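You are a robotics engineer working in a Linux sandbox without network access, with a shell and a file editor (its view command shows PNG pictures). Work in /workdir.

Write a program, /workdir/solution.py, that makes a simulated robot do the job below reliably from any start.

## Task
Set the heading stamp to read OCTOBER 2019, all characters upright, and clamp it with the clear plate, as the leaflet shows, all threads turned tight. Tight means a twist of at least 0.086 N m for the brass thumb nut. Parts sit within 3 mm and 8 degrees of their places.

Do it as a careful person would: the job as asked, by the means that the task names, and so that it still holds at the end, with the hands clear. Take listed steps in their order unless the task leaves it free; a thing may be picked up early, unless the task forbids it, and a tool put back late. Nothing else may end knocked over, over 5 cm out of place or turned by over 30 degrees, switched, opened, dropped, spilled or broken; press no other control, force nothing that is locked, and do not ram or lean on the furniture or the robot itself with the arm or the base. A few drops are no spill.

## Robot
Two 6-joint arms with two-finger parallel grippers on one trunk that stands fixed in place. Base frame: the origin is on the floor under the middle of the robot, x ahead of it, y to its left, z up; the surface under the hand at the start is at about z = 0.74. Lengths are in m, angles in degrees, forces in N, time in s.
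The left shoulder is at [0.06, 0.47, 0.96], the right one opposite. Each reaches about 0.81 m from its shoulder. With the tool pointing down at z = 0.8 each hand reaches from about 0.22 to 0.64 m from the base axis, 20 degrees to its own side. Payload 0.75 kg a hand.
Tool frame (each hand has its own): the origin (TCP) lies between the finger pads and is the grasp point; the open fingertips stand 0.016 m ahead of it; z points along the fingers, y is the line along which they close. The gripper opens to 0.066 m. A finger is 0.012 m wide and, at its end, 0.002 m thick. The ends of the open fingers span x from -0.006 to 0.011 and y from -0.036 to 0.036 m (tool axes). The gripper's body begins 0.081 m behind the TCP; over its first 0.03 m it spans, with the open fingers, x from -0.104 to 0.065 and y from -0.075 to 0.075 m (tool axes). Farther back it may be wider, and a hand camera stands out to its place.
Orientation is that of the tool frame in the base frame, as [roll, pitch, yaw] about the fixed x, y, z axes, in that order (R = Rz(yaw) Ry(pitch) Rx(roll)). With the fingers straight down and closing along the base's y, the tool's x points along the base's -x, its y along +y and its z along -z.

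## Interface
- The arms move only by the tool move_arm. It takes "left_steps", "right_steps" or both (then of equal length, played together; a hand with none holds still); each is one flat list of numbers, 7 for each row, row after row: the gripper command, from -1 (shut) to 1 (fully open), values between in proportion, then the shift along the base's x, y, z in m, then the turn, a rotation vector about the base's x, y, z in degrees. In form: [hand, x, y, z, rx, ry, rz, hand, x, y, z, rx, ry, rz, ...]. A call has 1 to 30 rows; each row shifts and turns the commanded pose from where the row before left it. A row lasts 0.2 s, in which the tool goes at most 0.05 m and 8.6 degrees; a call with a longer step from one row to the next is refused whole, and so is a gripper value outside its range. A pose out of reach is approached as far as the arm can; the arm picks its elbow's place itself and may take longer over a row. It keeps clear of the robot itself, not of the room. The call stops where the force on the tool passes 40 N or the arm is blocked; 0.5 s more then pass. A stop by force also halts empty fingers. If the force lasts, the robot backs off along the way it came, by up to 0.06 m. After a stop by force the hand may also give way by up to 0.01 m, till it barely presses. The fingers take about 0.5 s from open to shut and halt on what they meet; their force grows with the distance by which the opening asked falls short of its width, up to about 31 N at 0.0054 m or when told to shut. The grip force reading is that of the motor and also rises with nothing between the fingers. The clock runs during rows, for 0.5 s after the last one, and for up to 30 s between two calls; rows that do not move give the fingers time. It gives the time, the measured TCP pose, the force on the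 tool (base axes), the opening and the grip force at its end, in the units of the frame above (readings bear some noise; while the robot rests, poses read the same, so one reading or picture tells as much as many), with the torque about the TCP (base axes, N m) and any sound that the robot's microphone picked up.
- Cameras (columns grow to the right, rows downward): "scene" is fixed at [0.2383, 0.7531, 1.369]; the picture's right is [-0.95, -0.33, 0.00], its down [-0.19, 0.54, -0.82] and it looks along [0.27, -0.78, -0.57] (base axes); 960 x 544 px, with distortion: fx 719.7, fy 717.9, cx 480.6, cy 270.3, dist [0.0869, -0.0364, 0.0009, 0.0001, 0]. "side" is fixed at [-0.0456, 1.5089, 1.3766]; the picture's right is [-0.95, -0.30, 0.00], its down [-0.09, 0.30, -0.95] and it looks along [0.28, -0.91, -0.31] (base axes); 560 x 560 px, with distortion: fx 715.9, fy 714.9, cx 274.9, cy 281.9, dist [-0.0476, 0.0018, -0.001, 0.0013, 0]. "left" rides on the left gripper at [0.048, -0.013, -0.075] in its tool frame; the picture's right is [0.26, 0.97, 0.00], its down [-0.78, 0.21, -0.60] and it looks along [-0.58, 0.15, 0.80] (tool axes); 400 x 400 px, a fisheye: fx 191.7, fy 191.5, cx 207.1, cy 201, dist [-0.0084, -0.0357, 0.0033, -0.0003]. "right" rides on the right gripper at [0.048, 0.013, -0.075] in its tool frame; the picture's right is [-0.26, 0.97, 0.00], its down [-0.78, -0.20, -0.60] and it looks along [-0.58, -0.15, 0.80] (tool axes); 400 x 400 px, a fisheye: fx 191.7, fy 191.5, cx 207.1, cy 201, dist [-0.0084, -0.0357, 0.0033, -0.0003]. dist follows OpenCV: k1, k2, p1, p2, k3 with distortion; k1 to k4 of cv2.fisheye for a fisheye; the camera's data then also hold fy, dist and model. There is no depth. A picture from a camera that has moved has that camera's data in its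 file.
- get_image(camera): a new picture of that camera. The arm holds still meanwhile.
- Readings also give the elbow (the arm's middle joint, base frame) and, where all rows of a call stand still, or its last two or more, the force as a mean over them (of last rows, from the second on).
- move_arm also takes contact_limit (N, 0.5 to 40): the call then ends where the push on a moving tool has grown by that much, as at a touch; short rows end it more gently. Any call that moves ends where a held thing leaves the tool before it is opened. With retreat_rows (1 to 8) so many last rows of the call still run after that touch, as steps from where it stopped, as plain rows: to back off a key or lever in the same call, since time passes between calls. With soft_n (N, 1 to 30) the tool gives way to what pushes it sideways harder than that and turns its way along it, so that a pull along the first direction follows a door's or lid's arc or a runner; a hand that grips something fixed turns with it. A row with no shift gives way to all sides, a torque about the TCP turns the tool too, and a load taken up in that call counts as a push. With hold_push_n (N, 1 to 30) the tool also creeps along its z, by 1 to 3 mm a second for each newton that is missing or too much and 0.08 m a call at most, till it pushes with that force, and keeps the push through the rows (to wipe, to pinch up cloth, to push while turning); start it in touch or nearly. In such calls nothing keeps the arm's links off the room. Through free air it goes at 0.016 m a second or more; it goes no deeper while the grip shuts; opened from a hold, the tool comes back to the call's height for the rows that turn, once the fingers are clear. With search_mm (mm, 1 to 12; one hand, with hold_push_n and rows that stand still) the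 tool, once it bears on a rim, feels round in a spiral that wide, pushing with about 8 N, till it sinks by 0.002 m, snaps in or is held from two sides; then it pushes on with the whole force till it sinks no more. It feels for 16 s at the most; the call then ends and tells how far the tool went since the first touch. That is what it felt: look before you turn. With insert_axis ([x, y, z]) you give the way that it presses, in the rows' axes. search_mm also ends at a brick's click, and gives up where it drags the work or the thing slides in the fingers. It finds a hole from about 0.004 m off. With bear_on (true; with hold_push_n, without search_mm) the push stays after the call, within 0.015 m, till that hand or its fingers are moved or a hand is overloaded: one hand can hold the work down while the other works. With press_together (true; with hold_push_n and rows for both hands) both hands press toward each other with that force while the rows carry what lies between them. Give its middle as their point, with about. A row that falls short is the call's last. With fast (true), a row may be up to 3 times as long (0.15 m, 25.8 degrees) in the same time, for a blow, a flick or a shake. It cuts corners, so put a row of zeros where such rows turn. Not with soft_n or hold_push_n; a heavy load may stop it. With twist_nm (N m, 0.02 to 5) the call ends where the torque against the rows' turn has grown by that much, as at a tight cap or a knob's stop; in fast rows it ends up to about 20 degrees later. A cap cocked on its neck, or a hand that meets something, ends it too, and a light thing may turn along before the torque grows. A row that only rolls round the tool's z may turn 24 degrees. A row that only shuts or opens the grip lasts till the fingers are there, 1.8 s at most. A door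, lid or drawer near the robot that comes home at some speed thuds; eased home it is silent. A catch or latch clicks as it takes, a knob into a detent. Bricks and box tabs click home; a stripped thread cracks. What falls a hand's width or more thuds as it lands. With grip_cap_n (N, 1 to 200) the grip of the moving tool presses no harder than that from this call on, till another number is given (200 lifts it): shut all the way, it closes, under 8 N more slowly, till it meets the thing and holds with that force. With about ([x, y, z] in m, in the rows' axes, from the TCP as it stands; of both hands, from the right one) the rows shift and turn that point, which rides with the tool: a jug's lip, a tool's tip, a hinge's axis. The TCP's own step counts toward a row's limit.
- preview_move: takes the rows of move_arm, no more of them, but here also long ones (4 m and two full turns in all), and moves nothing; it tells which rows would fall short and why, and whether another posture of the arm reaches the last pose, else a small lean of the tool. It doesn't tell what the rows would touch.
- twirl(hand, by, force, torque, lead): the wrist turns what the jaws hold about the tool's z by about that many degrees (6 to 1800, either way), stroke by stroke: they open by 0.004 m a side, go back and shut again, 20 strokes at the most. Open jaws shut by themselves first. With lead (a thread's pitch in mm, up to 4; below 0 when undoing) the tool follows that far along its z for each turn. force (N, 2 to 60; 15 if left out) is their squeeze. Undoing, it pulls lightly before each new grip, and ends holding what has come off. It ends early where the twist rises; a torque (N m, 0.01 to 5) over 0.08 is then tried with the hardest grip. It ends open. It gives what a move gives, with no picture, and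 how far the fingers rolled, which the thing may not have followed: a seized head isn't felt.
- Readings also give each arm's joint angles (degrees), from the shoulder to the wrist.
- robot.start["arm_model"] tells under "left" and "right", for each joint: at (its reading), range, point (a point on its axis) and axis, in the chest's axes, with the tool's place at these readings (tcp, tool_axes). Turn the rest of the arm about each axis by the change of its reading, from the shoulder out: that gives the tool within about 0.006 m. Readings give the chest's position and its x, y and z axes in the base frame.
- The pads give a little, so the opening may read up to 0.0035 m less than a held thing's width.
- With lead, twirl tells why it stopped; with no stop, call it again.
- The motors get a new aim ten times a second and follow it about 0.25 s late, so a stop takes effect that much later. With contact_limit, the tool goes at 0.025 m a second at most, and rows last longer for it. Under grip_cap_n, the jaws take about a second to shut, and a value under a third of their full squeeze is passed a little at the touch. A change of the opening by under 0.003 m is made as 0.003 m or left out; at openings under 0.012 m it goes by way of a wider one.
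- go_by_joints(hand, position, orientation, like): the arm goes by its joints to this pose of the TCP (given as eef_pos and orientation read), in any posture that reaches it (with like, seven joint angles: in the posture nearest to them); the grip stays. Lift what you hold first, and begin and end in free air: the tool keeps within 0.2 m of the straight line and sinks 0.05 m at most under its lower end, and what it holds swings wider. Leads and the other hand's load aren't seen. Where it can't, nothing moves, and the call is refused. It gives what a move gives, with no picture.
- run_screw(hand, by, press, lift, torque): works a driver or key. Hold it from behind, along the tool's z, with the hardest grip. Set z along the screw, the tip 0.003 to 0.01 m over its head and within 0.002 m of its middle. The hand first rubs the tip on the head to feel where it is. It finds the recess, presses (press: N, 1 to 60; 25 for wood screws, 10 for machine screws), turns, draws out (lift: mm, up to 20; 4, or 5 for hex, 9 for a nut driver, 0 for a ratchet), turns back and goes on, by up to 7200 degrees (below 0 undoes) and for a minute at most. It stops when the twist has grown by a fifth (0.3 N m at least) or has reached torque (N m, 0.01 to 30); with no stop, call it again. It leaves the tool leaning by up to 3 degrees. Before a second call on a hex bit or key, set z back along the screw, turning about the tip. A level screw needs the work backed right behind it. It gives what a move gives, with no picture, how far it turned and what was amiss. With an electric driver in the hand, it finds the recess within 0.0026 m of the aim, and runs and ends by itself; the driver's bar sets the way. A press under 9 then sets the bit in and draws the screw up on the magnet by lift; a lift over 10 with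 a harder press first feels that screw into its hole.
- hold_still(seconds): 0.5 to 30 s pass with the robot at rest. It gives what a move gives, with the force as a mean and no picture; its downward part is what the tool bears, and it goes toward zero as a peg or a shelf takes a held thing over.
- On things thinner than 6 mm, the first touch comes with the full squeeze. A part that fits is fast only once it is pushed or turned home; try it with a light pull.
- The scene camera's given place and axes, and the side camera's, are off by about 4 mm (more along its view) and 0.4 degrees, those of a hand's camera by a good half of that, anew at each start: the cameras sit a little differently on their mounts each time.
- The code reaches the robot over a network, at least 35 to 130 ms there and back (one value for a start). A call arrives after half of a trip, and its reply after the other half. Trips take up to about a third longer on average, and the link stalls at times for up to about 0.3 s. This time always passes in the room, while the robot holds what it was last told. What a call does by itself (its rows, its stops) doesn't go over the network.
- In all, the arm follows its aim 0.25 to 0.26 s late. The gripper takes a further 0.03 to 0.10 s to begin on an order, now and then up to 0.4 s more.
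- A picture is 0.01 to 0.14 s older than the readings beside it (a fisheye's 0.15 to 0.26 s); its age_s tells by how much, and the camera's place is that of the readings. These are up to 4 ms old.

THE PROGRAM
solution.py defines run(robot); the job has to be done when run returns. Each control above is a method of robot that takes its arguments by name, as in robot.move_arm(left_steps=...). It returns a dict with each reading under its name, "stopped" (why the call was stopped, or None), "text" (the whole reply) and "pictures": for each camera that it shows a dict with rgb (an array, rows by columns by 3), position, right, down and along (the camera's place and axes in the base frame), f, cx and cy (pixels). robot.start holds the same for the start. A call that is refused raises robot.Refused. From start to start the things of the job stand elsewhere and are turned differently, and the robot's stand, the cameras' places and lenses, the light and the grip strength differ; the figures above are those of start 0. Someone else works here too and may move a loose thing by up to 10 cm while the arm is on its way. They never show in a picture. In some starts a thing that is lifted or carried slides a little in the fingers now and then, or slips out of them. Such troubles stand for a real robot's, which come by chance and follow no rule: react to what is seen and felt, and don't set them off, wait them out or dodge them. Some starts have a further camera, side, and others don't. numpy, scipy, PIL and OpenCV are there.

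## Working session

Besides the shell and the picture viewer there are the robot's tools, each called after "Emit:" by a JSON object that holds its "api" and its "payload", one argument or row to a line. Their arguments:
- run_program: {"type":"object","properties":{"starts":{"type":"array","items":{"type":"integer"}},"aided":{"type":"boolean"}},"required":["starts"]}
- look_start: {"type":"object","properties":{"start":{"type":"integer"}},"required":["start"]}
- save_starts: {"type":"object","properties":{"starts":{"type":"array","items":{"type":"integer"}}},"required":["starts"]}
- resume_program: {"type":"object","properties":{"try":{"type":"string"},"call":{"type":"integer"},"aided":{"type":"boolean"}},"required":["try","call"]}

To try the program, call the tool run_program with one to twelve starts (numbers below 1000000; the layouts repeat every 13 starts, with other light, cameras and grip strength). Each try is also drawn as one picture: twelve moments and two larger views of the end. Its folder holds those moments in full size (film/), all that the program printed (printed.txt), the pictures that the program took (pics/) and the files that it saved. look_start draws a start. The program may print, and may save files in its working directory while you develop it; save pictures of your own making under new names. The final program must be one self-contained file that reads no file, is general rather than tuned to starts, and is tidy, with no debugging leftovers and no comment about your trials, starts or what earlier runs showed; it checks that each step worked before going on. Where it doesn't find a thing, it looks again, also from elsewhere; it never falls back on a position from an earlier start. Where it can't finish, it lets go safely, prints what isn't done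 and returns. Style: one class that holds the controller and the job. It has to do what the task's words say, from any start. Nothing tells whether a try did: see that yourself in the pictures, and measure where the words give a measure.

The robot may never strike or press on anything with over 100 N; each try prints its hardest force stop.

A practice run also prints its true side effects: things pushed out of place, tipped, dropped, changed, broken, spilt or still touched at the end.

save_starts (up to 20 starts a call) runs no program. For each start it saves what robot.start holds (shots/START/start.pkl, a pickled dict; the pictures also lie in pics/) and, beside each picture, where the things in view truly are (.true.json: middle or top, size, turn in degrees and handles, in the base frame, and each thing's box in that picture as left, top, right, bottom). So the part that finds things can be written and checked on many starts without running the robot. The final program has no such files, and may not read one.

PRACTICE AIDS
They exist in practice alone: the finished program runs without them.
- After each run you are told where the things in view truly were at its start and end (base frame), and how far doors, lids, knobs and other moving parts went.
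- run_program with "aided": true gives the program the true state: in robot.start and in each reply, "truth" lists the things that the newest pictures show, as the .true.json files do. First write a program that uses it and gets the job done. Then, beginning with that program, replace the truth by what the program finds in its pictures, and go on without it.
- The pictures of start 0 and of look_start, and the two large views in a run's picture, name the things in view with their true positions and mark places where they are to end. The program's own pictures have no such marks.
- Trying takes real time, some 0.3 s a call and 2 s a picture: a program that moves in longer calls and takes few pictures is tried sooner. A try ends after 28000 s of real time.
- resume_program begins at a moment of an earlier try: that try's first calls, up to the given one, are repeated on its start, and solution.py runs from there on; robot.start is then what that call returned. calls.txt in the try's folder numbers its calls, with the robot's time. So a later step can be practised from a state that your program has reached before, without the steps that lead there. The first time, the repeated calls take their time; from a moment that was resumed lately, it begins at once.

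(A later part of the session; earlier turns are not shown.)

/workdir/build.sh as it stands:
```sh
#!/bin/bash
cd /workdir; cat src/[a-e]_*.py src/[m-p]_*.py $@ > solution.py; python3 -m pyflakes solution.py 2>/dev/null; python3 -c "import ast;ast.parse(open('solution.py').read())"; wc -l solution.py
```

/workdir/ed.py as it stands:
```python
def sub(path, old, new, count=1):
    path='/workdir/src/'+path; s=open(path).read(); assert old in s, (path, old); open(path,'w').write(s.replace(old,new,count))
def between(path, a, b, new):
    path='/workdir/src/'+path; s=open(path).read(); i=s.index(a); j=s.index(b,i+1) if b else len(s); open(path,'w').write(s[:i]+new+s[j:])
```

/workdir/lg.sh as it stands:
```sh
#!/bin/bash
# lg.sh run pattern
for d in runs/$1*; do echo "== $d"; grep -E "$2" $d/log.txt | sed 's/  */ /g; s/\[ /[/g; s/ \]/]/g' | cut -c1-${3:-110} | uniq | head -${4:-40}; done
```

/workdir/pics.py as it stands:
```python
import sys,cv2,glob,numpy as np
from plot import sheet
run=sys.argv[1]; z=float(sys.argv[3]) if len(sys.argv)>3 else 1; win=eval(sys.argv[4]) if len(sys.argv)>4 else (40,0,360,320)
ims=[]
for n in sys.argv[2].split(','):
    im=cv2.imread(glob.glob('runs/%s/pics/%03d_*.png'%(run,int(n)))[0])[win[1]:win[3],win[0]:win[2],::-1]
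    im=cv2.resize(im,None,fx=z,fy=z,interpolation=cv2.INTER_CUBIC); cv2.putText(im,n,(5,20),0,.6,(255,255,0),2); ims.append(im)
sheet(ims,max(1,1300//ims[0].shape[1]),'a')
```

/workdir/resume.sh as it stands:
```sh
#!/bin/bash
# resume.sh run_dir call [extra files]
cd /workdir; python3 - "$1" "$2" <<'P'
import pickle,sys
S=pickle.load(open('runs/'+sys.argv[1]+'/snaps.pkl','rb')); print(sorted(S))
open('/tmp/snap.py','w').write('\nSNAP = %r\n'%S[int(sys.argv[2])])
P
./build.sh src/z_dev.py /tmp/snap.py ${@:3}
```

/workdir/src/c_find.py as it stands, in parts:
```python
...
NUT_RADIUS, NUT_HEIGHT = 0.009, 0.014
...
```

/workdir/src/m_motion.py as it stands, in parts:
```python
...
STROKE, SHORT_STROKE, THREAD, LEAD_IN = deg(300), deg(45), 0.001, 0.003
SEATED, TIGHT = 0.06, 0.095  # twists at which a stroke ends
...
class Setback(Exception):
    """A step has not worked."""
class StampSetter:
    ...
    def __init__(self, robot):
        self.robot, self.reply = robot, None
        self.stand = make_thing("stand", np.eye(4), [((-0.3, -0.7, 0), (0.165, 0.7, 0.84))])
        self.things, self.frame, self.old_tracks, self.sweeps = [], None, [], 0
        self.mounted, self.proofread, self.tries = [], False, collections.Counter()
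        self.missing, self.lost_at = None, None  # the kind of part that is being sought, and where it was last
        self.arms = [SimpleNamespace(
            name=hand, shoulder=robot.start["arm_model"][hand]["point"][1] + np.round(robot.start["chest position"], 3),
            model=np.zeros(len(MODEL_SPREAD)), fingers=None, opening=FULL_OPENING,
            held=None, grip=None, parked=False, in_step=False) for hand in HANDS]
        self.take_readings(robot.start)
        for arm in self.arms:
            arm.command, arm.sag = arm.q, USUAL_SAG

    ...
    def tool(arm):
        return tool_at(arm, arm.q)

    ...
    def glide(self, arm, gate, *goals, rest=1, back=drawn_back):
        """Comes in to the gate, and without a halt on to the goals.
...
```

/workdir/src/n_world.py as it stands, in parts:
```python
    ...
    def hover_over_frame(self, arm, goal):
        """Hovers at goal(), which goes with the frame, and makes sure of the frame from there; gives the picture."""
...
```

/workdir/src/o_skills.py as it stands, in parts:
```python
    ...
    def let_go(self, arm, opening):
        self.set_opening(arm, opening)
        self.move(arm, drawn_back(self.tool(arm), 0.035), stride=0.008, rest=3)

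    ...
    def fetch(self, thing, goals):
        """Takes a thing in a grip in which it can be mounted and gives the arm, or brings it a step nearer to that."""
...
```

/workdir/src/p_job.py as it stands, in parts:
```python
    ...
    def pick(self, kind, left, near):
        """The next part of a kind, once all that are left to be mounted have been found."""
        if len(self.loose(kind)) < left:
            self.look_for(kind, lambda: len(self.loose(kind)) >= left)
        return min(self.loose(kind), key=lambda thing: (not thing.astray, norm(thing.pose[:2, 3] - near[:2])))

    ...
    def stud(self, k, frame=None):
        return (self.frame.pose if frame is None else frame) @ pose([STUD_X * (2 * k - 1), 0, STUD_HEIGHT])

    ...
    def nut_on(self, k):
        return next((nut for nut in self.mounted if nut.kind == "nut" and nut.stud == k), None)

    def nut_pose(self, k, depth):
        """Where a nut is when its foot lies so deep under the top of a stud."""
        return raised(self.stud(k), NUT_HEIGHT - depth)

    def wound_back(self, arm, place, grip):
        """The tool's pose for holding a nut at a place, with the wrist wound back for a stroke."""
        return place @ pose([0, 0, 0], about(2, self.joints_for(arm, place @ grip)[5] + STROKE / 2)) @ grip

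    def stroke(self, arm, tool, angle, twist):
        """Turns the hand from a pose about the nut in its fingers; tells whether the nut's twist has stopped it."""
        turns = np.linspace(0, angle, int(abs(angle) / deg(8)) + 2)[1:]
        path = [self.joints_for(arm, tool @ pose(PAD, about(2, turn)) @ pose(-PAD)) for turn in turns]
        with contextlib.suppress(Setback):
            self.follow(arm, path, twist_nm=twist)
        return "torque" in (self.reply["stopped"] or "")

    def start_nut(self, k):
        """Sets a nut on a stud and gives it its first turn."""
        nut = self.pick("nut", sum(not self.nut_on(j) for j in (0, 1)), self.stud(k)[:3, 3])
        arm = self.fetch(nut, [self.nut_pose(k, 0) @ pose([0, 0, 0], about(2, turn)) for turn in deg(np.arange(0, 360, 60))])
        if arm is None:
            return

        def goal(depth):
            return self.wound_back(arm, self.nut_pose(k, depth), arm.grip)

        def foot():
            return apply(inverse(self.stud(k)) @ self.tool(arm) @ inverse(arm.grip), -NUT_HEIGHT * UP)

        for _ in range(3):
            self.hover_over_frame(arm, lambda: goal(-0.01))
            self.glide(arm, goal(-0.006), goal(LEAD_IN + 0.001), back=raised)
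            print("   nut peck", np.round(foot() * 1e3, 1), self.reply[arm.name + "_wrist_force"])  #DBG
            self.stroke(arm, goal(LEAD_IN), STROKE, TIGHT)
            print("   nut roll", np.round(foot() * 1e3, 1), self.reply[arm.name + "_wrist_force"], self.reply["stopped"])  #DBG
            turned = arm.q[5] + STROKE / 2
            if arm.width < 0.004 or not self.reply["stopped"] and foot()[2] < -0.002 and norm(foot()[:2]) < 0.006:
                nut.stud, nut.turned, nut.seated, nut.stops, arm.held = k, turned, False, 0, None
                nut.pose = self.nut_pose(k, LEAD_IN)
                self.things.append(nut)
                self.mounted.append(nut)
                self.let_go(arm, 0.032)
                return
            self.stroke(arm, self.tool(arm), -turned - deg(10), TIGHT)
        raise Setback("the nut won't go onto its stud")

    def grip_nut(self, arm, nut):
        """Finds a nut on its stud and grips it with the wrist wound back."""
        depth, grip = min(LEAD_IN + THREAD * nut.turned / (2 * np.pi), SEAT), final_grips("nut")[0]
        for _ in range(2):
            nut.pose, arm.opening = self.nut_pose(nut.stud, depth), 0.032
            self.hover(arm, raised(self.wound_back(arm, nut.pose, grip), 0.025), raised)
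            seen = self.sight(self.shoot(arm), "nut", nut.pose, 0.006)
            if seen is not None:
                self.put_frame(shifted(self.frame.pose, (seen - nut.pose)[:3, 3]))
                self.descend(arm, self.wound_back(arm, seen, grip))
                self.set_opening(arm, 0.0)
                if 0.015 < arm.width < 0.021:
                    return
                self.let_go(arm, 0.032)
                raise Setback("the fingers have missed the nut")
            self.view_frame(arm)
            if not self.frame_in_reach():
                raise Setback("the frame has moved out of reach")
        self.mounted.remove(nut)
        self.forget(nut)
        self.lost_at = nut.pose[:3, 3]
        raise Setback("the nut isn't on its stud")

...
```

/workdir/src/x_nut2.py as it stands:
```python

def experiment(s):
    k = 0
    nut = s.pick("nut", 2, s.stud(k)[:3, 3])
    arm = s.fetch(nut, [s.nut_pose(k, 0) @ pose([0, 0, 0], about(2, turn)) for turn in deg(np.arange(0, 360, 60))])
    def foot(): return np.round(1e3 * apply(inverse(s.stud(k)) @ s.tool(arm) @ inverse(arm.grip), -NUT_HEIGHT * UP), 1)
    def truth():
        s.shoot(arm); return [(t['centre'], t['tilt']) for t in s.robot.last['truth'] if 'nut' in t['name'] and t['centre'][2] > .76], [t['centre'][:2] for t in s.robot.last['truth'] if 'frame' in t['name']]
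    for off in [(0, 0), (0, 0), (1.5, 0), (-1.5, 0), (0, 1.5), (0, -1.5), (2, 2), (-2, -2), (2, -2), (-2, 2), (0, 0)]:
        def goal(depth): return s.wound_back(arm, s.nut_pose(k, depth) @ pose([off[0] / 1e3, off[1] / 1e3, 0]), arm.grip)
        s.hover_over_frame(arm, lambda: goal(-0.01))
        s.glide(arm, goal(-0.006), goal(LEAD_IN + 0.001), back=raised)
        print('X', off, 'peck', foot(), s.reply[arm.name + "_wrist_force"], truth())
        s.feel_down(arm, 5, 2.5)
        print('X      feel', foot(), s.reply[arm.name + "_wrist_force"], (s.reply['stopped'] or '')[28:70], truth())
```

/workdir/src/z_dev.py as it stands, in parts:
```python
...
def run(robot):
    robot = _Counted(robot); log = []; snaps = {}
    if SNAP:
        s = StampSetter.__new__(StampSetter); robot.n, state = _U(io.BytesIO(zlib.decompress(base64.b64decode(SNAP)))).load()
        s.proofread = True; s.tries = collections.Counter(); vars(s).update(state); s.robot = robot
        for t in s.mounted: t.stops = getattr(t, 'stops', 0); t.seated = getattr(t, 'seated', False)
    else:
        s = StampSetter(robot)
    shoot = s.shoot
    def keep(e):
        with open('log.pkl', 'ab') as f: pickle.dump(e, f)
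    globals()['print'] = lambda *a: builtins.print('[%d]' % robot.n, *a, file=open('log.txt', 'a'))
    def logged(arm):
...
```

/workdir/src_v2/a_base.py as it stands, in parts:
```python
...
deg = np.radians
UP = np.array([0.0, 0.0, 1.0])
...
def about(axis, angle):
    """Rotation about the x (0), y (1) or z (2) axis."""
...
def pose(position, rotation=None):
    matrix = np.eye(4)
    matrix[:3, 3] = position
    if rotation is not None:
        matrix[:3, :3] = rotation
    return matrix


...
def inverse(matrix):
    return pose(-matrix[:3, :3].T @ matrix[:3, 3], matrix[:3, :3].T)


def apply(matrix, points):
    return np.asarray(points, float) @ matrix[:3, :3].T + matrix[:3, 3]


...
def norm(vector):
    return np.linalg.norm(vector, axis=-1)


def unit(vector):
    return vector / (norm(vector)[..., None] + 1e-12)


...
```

Emit:
{"api": "resume_program", "payload": {
  "try": "054_start302",
  "call": 410,
  "aided": true
}}

```text
start 302: the program ran to its end; ended at 1142 s after 0 calls; force stops 0; side effects: none; picture: runs/055_start302/film.png
truly, at the start (base frame, m): stamp frame middle [0.368, -0.105, 0.765], turned 172.0 degrees; letter o peg middle [0.363, 0.151, 0.756], turned -128.0 degrees; letter c peg middle [0.575, 0.335, 0.756], turned -6.0 degrees; letter t peg middle [0.324, 0.062, 0.756], turned 154.0 degrees; letter o peg middle [0.478, 0.067, 0.756], turned 63.0 degrees; letter b peg middle [0.661, 0.247, 0.756], turned -125.0 degrees; letter e peg middle [0.512, 0.333, 0.756], turned 9.0 degrees; letter r peg middle [0.431, 0.045, 0.756], turned 59.0 degrees; figure two peg middle [0.315, -0.191, 0.756], turned -169.0 degrees; figure zero peg middle [0.511, -0.35, 0.756], turned -129.0 degrees; figure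 one peg middle [0.568, -0.365, 0.756], turned 104.0 degrees; figure nine peg middle [0.588, -0.242, 0.756], turned 122.0 degrees; clear clamp plate middle [0.579, -0.017, 0.753], turned 75.0 degrees; brass thumb nut middle [0.592, -0.177, 0.747], turned 21.0 degrees; brass thumb nut middle [0.676, -0.334, 0.747], turned 14.0 degrees; figure eight peg middle [0.501, -0.193, 0.764], turned -90.0 degrees
truly, at the end (base frame, m): stamp frame middle [0.368, -0.106, 0.765], turned 172.0 degrees; letter o peg middle [0.366, -0.124, 0.758], turned 172.0 degrees; letter c peg middle [0.406, -0.131, 0.758], turned 172.0 degrees; letter t peg middle [0.386, -0.127, 0.758], turned 172.0 degrees; letter o peg middle [0.426, -0.133, 0.758], turned 171.0 degrees; letter b peg middle [0.344, -0.121, 0.758], turned 172.0 degrees; letter e peg middle [0.324, -0.118, 0.758], turned 171.0 degrees; letter r peg middle [0.304, -0.115, 0.758], turned 172.0 degrees; figure two peg middle [0.401, -0.093, 0.758], turned 172.0 degrees; figure zero peg middle [0.38, -0.09, 0.758], turned 171.0 degrees; figure one peg middle [0.361, -0.087, 0.758], turned 172.0 degrees; figure nine peg middle [0.339, -0.084, 0.758], turned 172.0 degrees; clear clamp plate middle [0.368, -0.106, 0.788], turned -8.0 degrees; brass thumb nut middle [0.517, -0.124, 0.747], turned 21.0 degrees; brass thumb nut middle [0.676, -0.334, 0.747], turned 14.0 degrees; figure eight peg middle [0.501, -0.193, 0.764], turned -90.0 degrees
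```

```bash
cd /workdir; ./resume.sh 054_start302 411 src/x_nut2.py | tail -1
```

```text
2171 solution.py
```

Emit:
{"api": "resume_program", "payload": {
  "try": "054_start302",
  "call": 411,
  "aided": true
}}

```text
start 302: the program ran to its end; ended at 1459 s after 108 calls; force stops 0; side effects: type plate is still touched; type nut0 is still touched; picture: runs/056_start302/film.png
truly, at the start (base frame, m): stamp frame middle [0.368, -0.105, 0.765], turned 172.0 degrees; letter o peg middle [0.363, 0.151, 0.756], turned -128.0 degrees; letter c peg middle [0.575, 0.335, 0.756], turned -6.0 degrees; letter t peg middle [0.324, 0.062, 0.756], turned 154.0 degrees; letter o peg middle [0.478, 0.067, 0.756], turned 63.0 degrees; letter b peg middle [0.661, 0.247, 0.756], turned -125.0 degrees; letter e peg middle [0.512, 0.333, 0.756], turned 9.0 degrees; letter r peg middle [0.431, 0.045, 0.756], turned 59.0 degrees; figure two peg middle [0.315, -0.191, 0.756], turned -169.0 degrees; figure zero peg middle [0.511, -0.35, 0.756], turned -129.0 degrees; figure one peg middle [0.568, -0.365, 0.756], turned 104.0 degrees; figure nine peg middle [0.588, -0.242, 0.756], turned 122.0 degrees; clear clamp plate middle [0.579, -0.017, 0.753], turned 75.0 degrees; brass thumb nut middle [0.592, -0.177, 0.747], turned 21.0 degrees; brass thumb nut middle [0.676, -0.334, 0.747], turned 14.0 degrees; figure eight peg middle [0.501, -0.193, 0.764], turned -90.0 degrees
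truly, at the end (base frame, m): stamp frame middle [0.365, -0.115, 0.765], turned 166.0 degrees; letter o peg middle [0.361, -0.133, 0.758], turned 166.0 degrees; letter c peg middle [0.401, -0.143, 0.758], turned 166.0 degrees; letter t peg middle [0.38, -0.138, 0.758], turned 166.0 degrees; letter o peg middle [0.421, -0.147, 0.758], turned 166.0 degrees; letter b peg middle [0.34, -0.128, 0.758], turned 166.0 degrees; letter e peg middle [0.32, -0.123, 0.758], turned 166.0 degrees; letter r peg middle [0.301, -0.119, 0.758], turned 166.0 degrees; figure two peg middle [0.399, -0.106, 0.758], turned 166.0 degrees; figure zero peg middle [0.38, -0.101, 0.758], turned 166.0 degrees; figure one peg middle [0.36, -0.096, 0.758], turned 166.0 degrees; figure nine peg middle [0.339, -0.091, 0.758], turned 166.0 degrees; clear clamp plate middle [0.443, -0.051, 0.776], turned -85.0 degrees; brass thumb nut middle [0.435, -0.139, 0.791], turned 62.0 degrees; brass thumb nut middle [0.676, -0.334, 0.747], turned 14.0 degrees; figure eight peg middle [0.501, -0.193, 0.764], turned -90.0 degrees
```

```bash
cd /workdir; ./lg.sh 056 "X |Trace|Error|took" 190 40
```

```text
== runs/056_start302
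[416] took right nut None width 0.0182 lean 0 room 0.022
[421] X (0, 0) peck [-0.6 -0.8 -0.3] [1.4, 0.5, 7.8] ([([0.454, -0.118, 0.797], 1)], [[0.368, -0.106]])
[423] X feel [-0.9 0.4 -6.1] [8.7, 8.5, 8.5] ([([0.452, -0.12, 0.794], 0)], [[0.368, -0.107]])
[433] X (0, 0) peck [1.9 0.8 -2.6] [-1.9, -1.9, 8.4] ([([0.448, -0.125, 0.797], 2)], [[0.367, -0.109]])
[435] X feel [1.1 0.6 -7.] [14.3, 12.3, 6.4] ([([0.448, -0.125, 0.794], 18)], [[0.367, -0.109]])
[442] X (1.5, 0) peck [1. 0. -4.1] [2.1, 2.0, 3.6] ([([0.448, -0.125, 0.797], 17)], [[0.367, -0.109]])
[444] X feel [-0.3 0.1 -10.] [7.3, 7.3, 6.5] ([([0.45, -0.125, 0.794], 0)], [[0.366, -0.11]])
[454] X (-1.5, 0) peck [-2.5 -0.2 -3.2] [1.1, 2.3, 4.2] ([([0.45, -0.13, 0.8], 2)], [[0.366, -0.112]])
[456] X feel [-2.6 -1.4 -11.7] [-8.5, -9.0, 8.5] ([([0.449, -0.129, 0.794], 0)], [[0.366, -0.112]])
[463] X (0, 1.5) peck [-2.5 0.7 -1.3] [1.6, 2.0, 4.0] ([([0.448, -0.133, 0.804], 2)], [[0.365, -0.113]])
[465] X feel [-2.7 -0.5 -13.2] [-6.9, -4.8, 7.7] ([([0.448, -0.132, 0.794], 0)], [[0.365, -0.113]])
[472] X (0, -1.5) peck [0.4 -2.1 -3.4] [-1.5, 0.1, 2.9] ([([0.445, -0.132, 0.803], 3)], [[0.365, -0.116]])
[474] X feel [-1.2 -2.8 -11.9] [-10.8, -9.5, 11.4] ([([0.446, -0.132, 0.797], 3)], [[0.365, -0.116]])
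[481] X (2, 2) peck [1.7 2.5 -2.6] [1.3, 1.4, 3.9] ([([0.44, -0.139, 0.806], 3)], [[0.365, -0.116]])
[483] X feel [1.1 2.7 -17.3] [-8.8, -3.4, 12.1] ([([0.436, -0.141, 0.79], 44)], [[0.365, -0.116]])
[490] X (-2, -2) peck [-1.2 -2.8 -2.2] [1.8, 2.3, 3.5] ([([0.442, -0.137, 0.805], 45)], [[0.365, -0.116]])
[492] X feel [-2.6 -1.5 -18.] [-7.3, -12.4, 9.4] ([([0.443, -0.137, 0.794], 28)], [[0.365, -0.116]])
[499] X (2, -2) peck [2. -1.5 -2.4] [1.6, 0.6, 3.7] ([([0.437, -0.136, 0.809], 27)], [[0.365, -0.115]])
[501] X feel [0.9 -3. -20.8] [-9.9, -6.9, 7.8] ([([0.436, -0.135, 0.791], 46)], [[0.365, -0.115]])
[508] X (-2, 2) peck [-0.9 2.5 -3.2] [1.7, 1.4, 4.0] ([([0.437, -0.141, 0.809], 45)], [[0.365, -0.115]])
[510] X feel [-2.9 2.4 -21.1] [-10.4, -9.7, 12.9] ([([0.438, -0.141, 0.791], 52)], [[0.365, -0.115]])
[517] X (0, 0) peck [0.4 -1.1 -3.8] [2.6, 1.7, 2.8] ([([0.436, -0.138, 0.808], 51)], [[0.365, -0.115]])
[519] X feel [-0.1 -0.3 -20.3] [-6.7, -8.3, 12.1] ([([0.435, -0.139, 0.791], 53)], [[0.365, -0.115]])
```

```bash
cd /workdir; ls runs/054_start303/pics | grep png | sed -n 38,56p | xargs; grep "text" runs/054_start303/log.txt | awk -F'[][]' '$2>=118 && $2<140' | cut -c1-200; grep -h " peck [0-9]" runs/054*/log.txt runs/046*/log.txt | sed 's/.*peck//; s/[][,]/ /g' | awk '{n++; if($5>17.5) b++; l=sqrt($3*$3+$4*$4); if(l>2.5) c++} END{print n, "pecks; blocked at mouth", b, "lateral>2.5", c}'; grep -h -c "won't go into" runs/054*/log.txt runs/046*/log.txt | xargs
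```

```text
120_right.png 126_right.png 130_right.png 134_right.png 146_right.png 152_right.png 160_right.png 174_right.png 176_right.png 178_right.png 181_right.png 183_right.png 185_right.png 187_right.png 191_right.png 201_right.png 203_right.png 205_right.png 209_right.png
[125]    text move_arm ['the right tool went since the first touch: [-0.0046, -0.0058, -0.0061]']
[132]    text move_arm ['the right tool went since the first touch: [-0.0009, -0.0015, -0.0041]']
217 pecks; blocked at mouth 14 lateral>2.5 29
0 0 0 1 0 0 0 0 0 0 0 0 0 0 0 0 0 1
```

```bash
cd /workdir; python3 pics.py 054_start303 126,130,134,146,152,160 2 "(110,70,310,270)"
```

```text
(no output)
```

View /workdir/view/a.png

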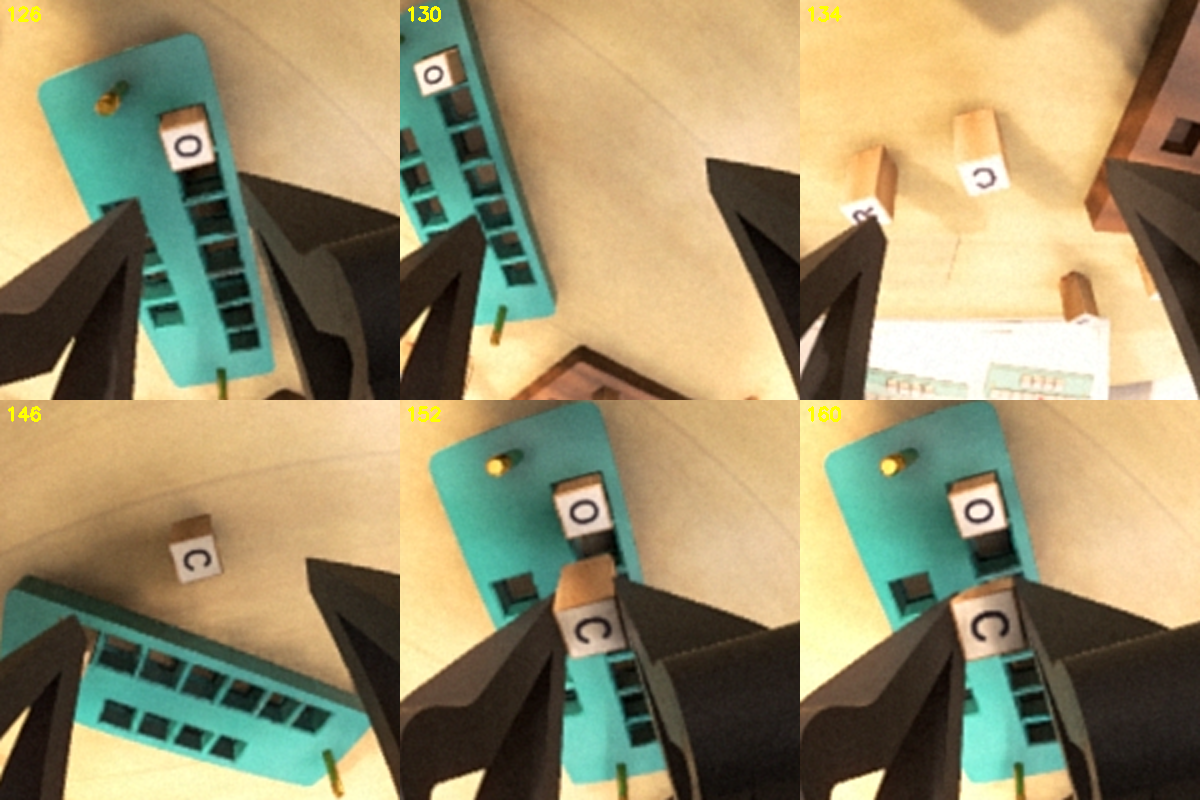

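```bash
cd /workdir; python3 - <<'P'
import glob,re,numpy as np
R=[]
for f in sorted(glob.glob('runs/04[5-9]*/log.txt')+glob.glob('runs/05*/log.txt')):
    L=[l for l in open(f) if re.search(r'\]\s+(peck \d|search)',l)]
    for a,b in zip(L,L[1:]):
        if 'peck' in a and 'search' in b:
            x=[float(t) for t in re.findall(r'-?\d+\.?\d*',a)]; y=[float(t) for t in re.findall(r'-?\d+\.?\d*',b)]
            R.append((f[5:-8],*x[:9],*y[1:4]))
A=np.array([r[1:] for r in R]); lat=np.hypot(A[:,3],A[:,4]); ok=(A[:,11]<9)&(np.hypot(A[:,9],A[:,10])<5)
print(len(A),'fails',(~ok).sum())
for zl,zh in ((0,12),(12,15),(15,17.5),(17.5,99)):
    print('z',zl,zh,[(int(m.sum()),int((m&~ok).sum())) for lo,hi in((0,1.5),(1.5,2.5),(2.5,3.5),(3.5,99)) for m in [(A[:,5]>=zl)&(A[:,5]<zh)&(lat>=lo)&(lat<hi)]])
for r,a,o in zip(R,A,ok):
    if not o or a[5]>17.5: print(r[0],int(a[0]),'k',int(a[1]),'lean',int(a[2]),a[3:6],a[8],'->',a[9:],'' if o else 'FAIL')
P
```

```text
276 fails 6
z 0 12 [(126, 0), (0, 0), (0, 0), (0, 0)]
z 12 15 [(80, 0), (19, 0), (0, 0), (0, 0)]
z 15 17.5 [(26, 1), (10, 0), (3, 0), (1, 0)]
z 17.5 99 [(3, 1), (2, 0), (2, 1), (4, 3)]
046_start210 88 k 0 lean 17 [ 2.7  3.  20.8] 13.1 -> [ 3.1  3.7 20.4] FAIL
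046_start210 95 k 0 lean 17 [ 0.7  1.1 20.2] 14.2 -> [-1.6 -1.5  4. ] 
046_start223 85 k 0 lean 17 [ 3.1  2.7 20.4] 12.9 -> [ 4.   3.9 20. ] FAIL
046_start223 92 k 0 lean 17 [ 2.4  1.9 20.1] 13.1 -> [ 2.7  1.7 19.4] FAIL
046_start223 192 k 2 lean 21 [-0.3  1.2 18.5] 14.1 -> [ 0.4  1.8 15.5] FAIL
046_start223 282 k 4 lean 16 [-1.2  2.1 17.9] 9.0 -> [-0.7  3.6  2.2] 
054_start301 84 k 0 lean 16 [-0.2  0.6 19.4] 17.8 -> [-0.7 -1.8  8.4] 
054_start301 177 k 4 lean 16 [-1.5  1.7 17.6] 8.9 -> [0.7 0.4 1.2] 
054_start303 124 k 1 lean 1 [ 4.2 -1.3 19.5] 18.0 -> [-3.5 -1.1 13.7] FAIL
054_start303 131 k 1 lean 0 [-0.7 -0.4 16.1] 4.5 -> [-2.6 -0.9 10.5] FAIL
054_start305 261 k 7 lean 1 [ 2.5  3.1 17.9] 13.6 -> [ 0.4 -0.1  1.6] 
054_start310 290 k 7 lean 1 [-0.5  2.6 21.6] 21.9 -> [ 1.6 -0.2  5.6] 
```

```bash
cd /workdir; python3 - <<'P'
from ed import *
between('p_job.py','    def start_nut(self, k):','    def grip_nut(','''    def start_nut(self, k):
        """Sets a nut on a stud and gives it its first turn.

        A nut that misses shifts in the fingers; it is taken anew, and aimed against the way it has slid.
        """
        nut = self.pick("nut", sum(not self.nut_on(j) for j in (0, 1)), self.stud(k)[:3, 3])
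        arm = self.fetch(nut, [self.nut_pose(k, 0) @ pose([0, 0, 0], about(2, turn)) for turn in deg(np.arange(0, 360, 60))])
        if arm is None:
            return
        slides = self.nut_slides[k]
        aim = -0.0012 * unit(slides[-1]) if slides else np.zeros(3)

        def goal(depth):
            return self.wound_back(arm, self.nut_pose(k, depth) @ pose(aim), arm.grip)

        self.hover_over_frame(arm, lambda: goal(-0.01))
        self.glide(arm, goal(-0.006), goal(LEAD_IN + 0.001), back=raised)
        print("   nut peck", np.round(apply(inverse(self.stud(k)) @ self.tool(arm) @ inverse(arm.grip), -NUT_HEIGHT * UP) * 1e3, 1), self.reply[arm.name + "_wrist_force"])  #DBG
        self.stroke(arm, goal(LEAD_IN), STROKE, TIGHT)
        foot = apply(inverse(self.stud(k)) @ self.tool(arm) @ inverse(arm.grip), -NUT_HEIGHT * UP)
        print("   nut roll", np.round(foot * 1e3, 1), self.reply[arm.name + "_wrist_force"], self.reply["stopped"])  #DBG
        turned, sunk = arm.q[5] + STROKE / 2, foot[2] < 0.0004 * len(slides) - 0.002 and norm(foot[:2]) < 0.006
        if arm.width > 0.004 and (self.reply["stopped"] or not sunk):
            slides.append((foot - aim) * [1, 1, 0])
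            self.stroke(arm, self.tool(arm), -turned - deg(10), TIGHT)
            raise Setback("the nut won't go onto its stud")
        nut.stud, nut.turned, nut.seated, nut.stops, arm.held = k, turned, False, 0, None
        nut.pose = self.nut_pose(k, LEAD_IN)
        self.things.append(nut)
        self.mounted.append(nut)
        self.let_go(arm, 0.032)

''')
sub('m_motion.py','''        self.missing, self.lost_at = None, None''','''        self.nut_slides = [[], []]  # for each stud, which way nuts have slid off it
        self.missing, self.lost_at = None, None''')
sub('z_dev.py','s.proofread = True;','s.proofread = True; s.nut_slides = [[], []];')
P
cat > src/x_nuts.py <<'P'

def experiment(s):
    steps = s.steps
    s.steps = lambda: itertools.takewhile(lambda step: 'seating' not in step[0] and not ('running' in step[0] and not step[1] and s.nut_on(0).turned > 10), steps())
    s.run()
P
./resume.sh 054_start302 411 src/x_nuts.py | tail -1
```

```text
2164 solution.py
```

Emit:
{"api": "resume_program", "payload": {
  "try": "054_start302",
  "call": 411
}}

```text
start 302: the program ran to its end; ended at 1290 s after 49 calls; force stops 0; side effects: none; picture: runs/057_start302/film.png
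truly, at the start (base frame, m): stamp frame middle [0.368, -0.105, 0.765], turned 172.0 degrees; letter o peg middle [0.363, 0.151, 0.756], turned -128.0 degrees; letter c peg middle [0.575, 0.335, 0.756], turned -6.0 degrees; letter t peg middle [0.324, 0.062, 0.756], turned 154.0 degrees; letter o peg middle [0.478, 0.067, 0.756], turned 63.0 degrees; letter b peg middle [0.661, 0.247, 0.756], turned -125.0 degrees; letter e peg middle [0.512, 0.333, 0.756], turned 9.0 degrees; letter r peg middle [0.431, 0.045, 0.756], turned 59.0 degrees; figure two peg middle [0.315, -0.191, 0.756], turned -169.0 degrees; figure zero peg middle [0.511, -0.35, 0.756], turned -129.0 degrees; figure one peg middle [0.568, -0.365, 0.756], turned 104.0 degrees; figure nine peg middle [0.588, -0.242, 0.756], turned 122.0 degrees; clear clamp plate middle [0.579, -0.017, 0.753], turned 75.0 degrees; brass thumb nut middle [0.592, -0.177, 0.747], turned 21.0 degrees; brass thumb nut middle [0.676, -0.334, 0.747], turned 14.0 degrees; figure eight peg middle [0.501, -0.193, 0.764], turned -90.0 degrees
truly, at the end (base frame, m): stamp frame middle [0.368, -0.107, 0.765], turned 171.0 degrees; letter o peg middle [0.365, -0.124, 0.758], turned 171.0 degrees; letter c peg middle [0.406, -0.131, 0.758], turned 171.0 degrees; letter t peg middle [0.386, -0.127, 0.758], turned 171.0 degrees; letter o peg middle [0.426, -0.134, 0.758], turned 171.0 degrees; letter b peg middle [0.344, -0.122, 0.758], turned 171.0 degrees; letter e peg middle [0.324, -0.119, 0.758], turned 171.0 degrees; letter r peg middle [0.304, -0.116, 0.758], turned 172.0 degrees; figure two peg middle [0.401, -0.093, 0.758], turned 171.0 degrees; figure zero peg middle [0.381, -0.09, 0.758], turned 171.0 degrees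; figure one peg middle [0.361, -0.087, 0.758], turned 171.0 degrees; figure nine peg middle [0.34, -0.085, 0.758], turned 171.0 degrees; clear clamp plate middle [0.368, -0.107, 0.788], turned -9.0 degrees; brass thumb nut middle [0.452, -0.12, 0.793], turned 111.0 degrees; brass thumb nut middle [0.676, -0.334, 0.747], turned 14.0 degrees; figure peg holder middle [0.48, -0.235, 0.749], turned -90.0 degrees
```

```bash
cd /workdir; ./lg.sh 057 "nut|Trace|Error|Setback|set down|stroke|peak" 150 40; ./build.sh src/z_dev.py
```

```text
== runs/057_start302
[416] took right nut None width 0.0182 lean 0 room 0.022
[420] nut peck [-1.4 -0.3 -0.4] [1.1, 0.4, 7.2]
[422] nut roll [-5.7 2.5 -0.5] [13.5, 12.6, -2.7] None
[424] Setback: the nut won't go onto its stud
[428] set down [0.52 -0.12] [0.4 0.2 -0.5]
[439] took right nut None width 0.0176 lean 0 room 0.018
[444] nut peck [-1.1 0.1 -0.5] [-0.5, -0.4, 8.5]
[446] nut roll [2.3 1.3 -4.8] [11.2, 9.4, -2.2] None
[448] running nut 1 down 1250.1
[452] sits nut [1.7 1.1] 0.72 1.0
[456] stroke 0 0.06 599 299 False 0.0174 [-0.6 -0.6 -7.3] [] 
[460] peak MB 166 cpu 3
2157 solution.py
```

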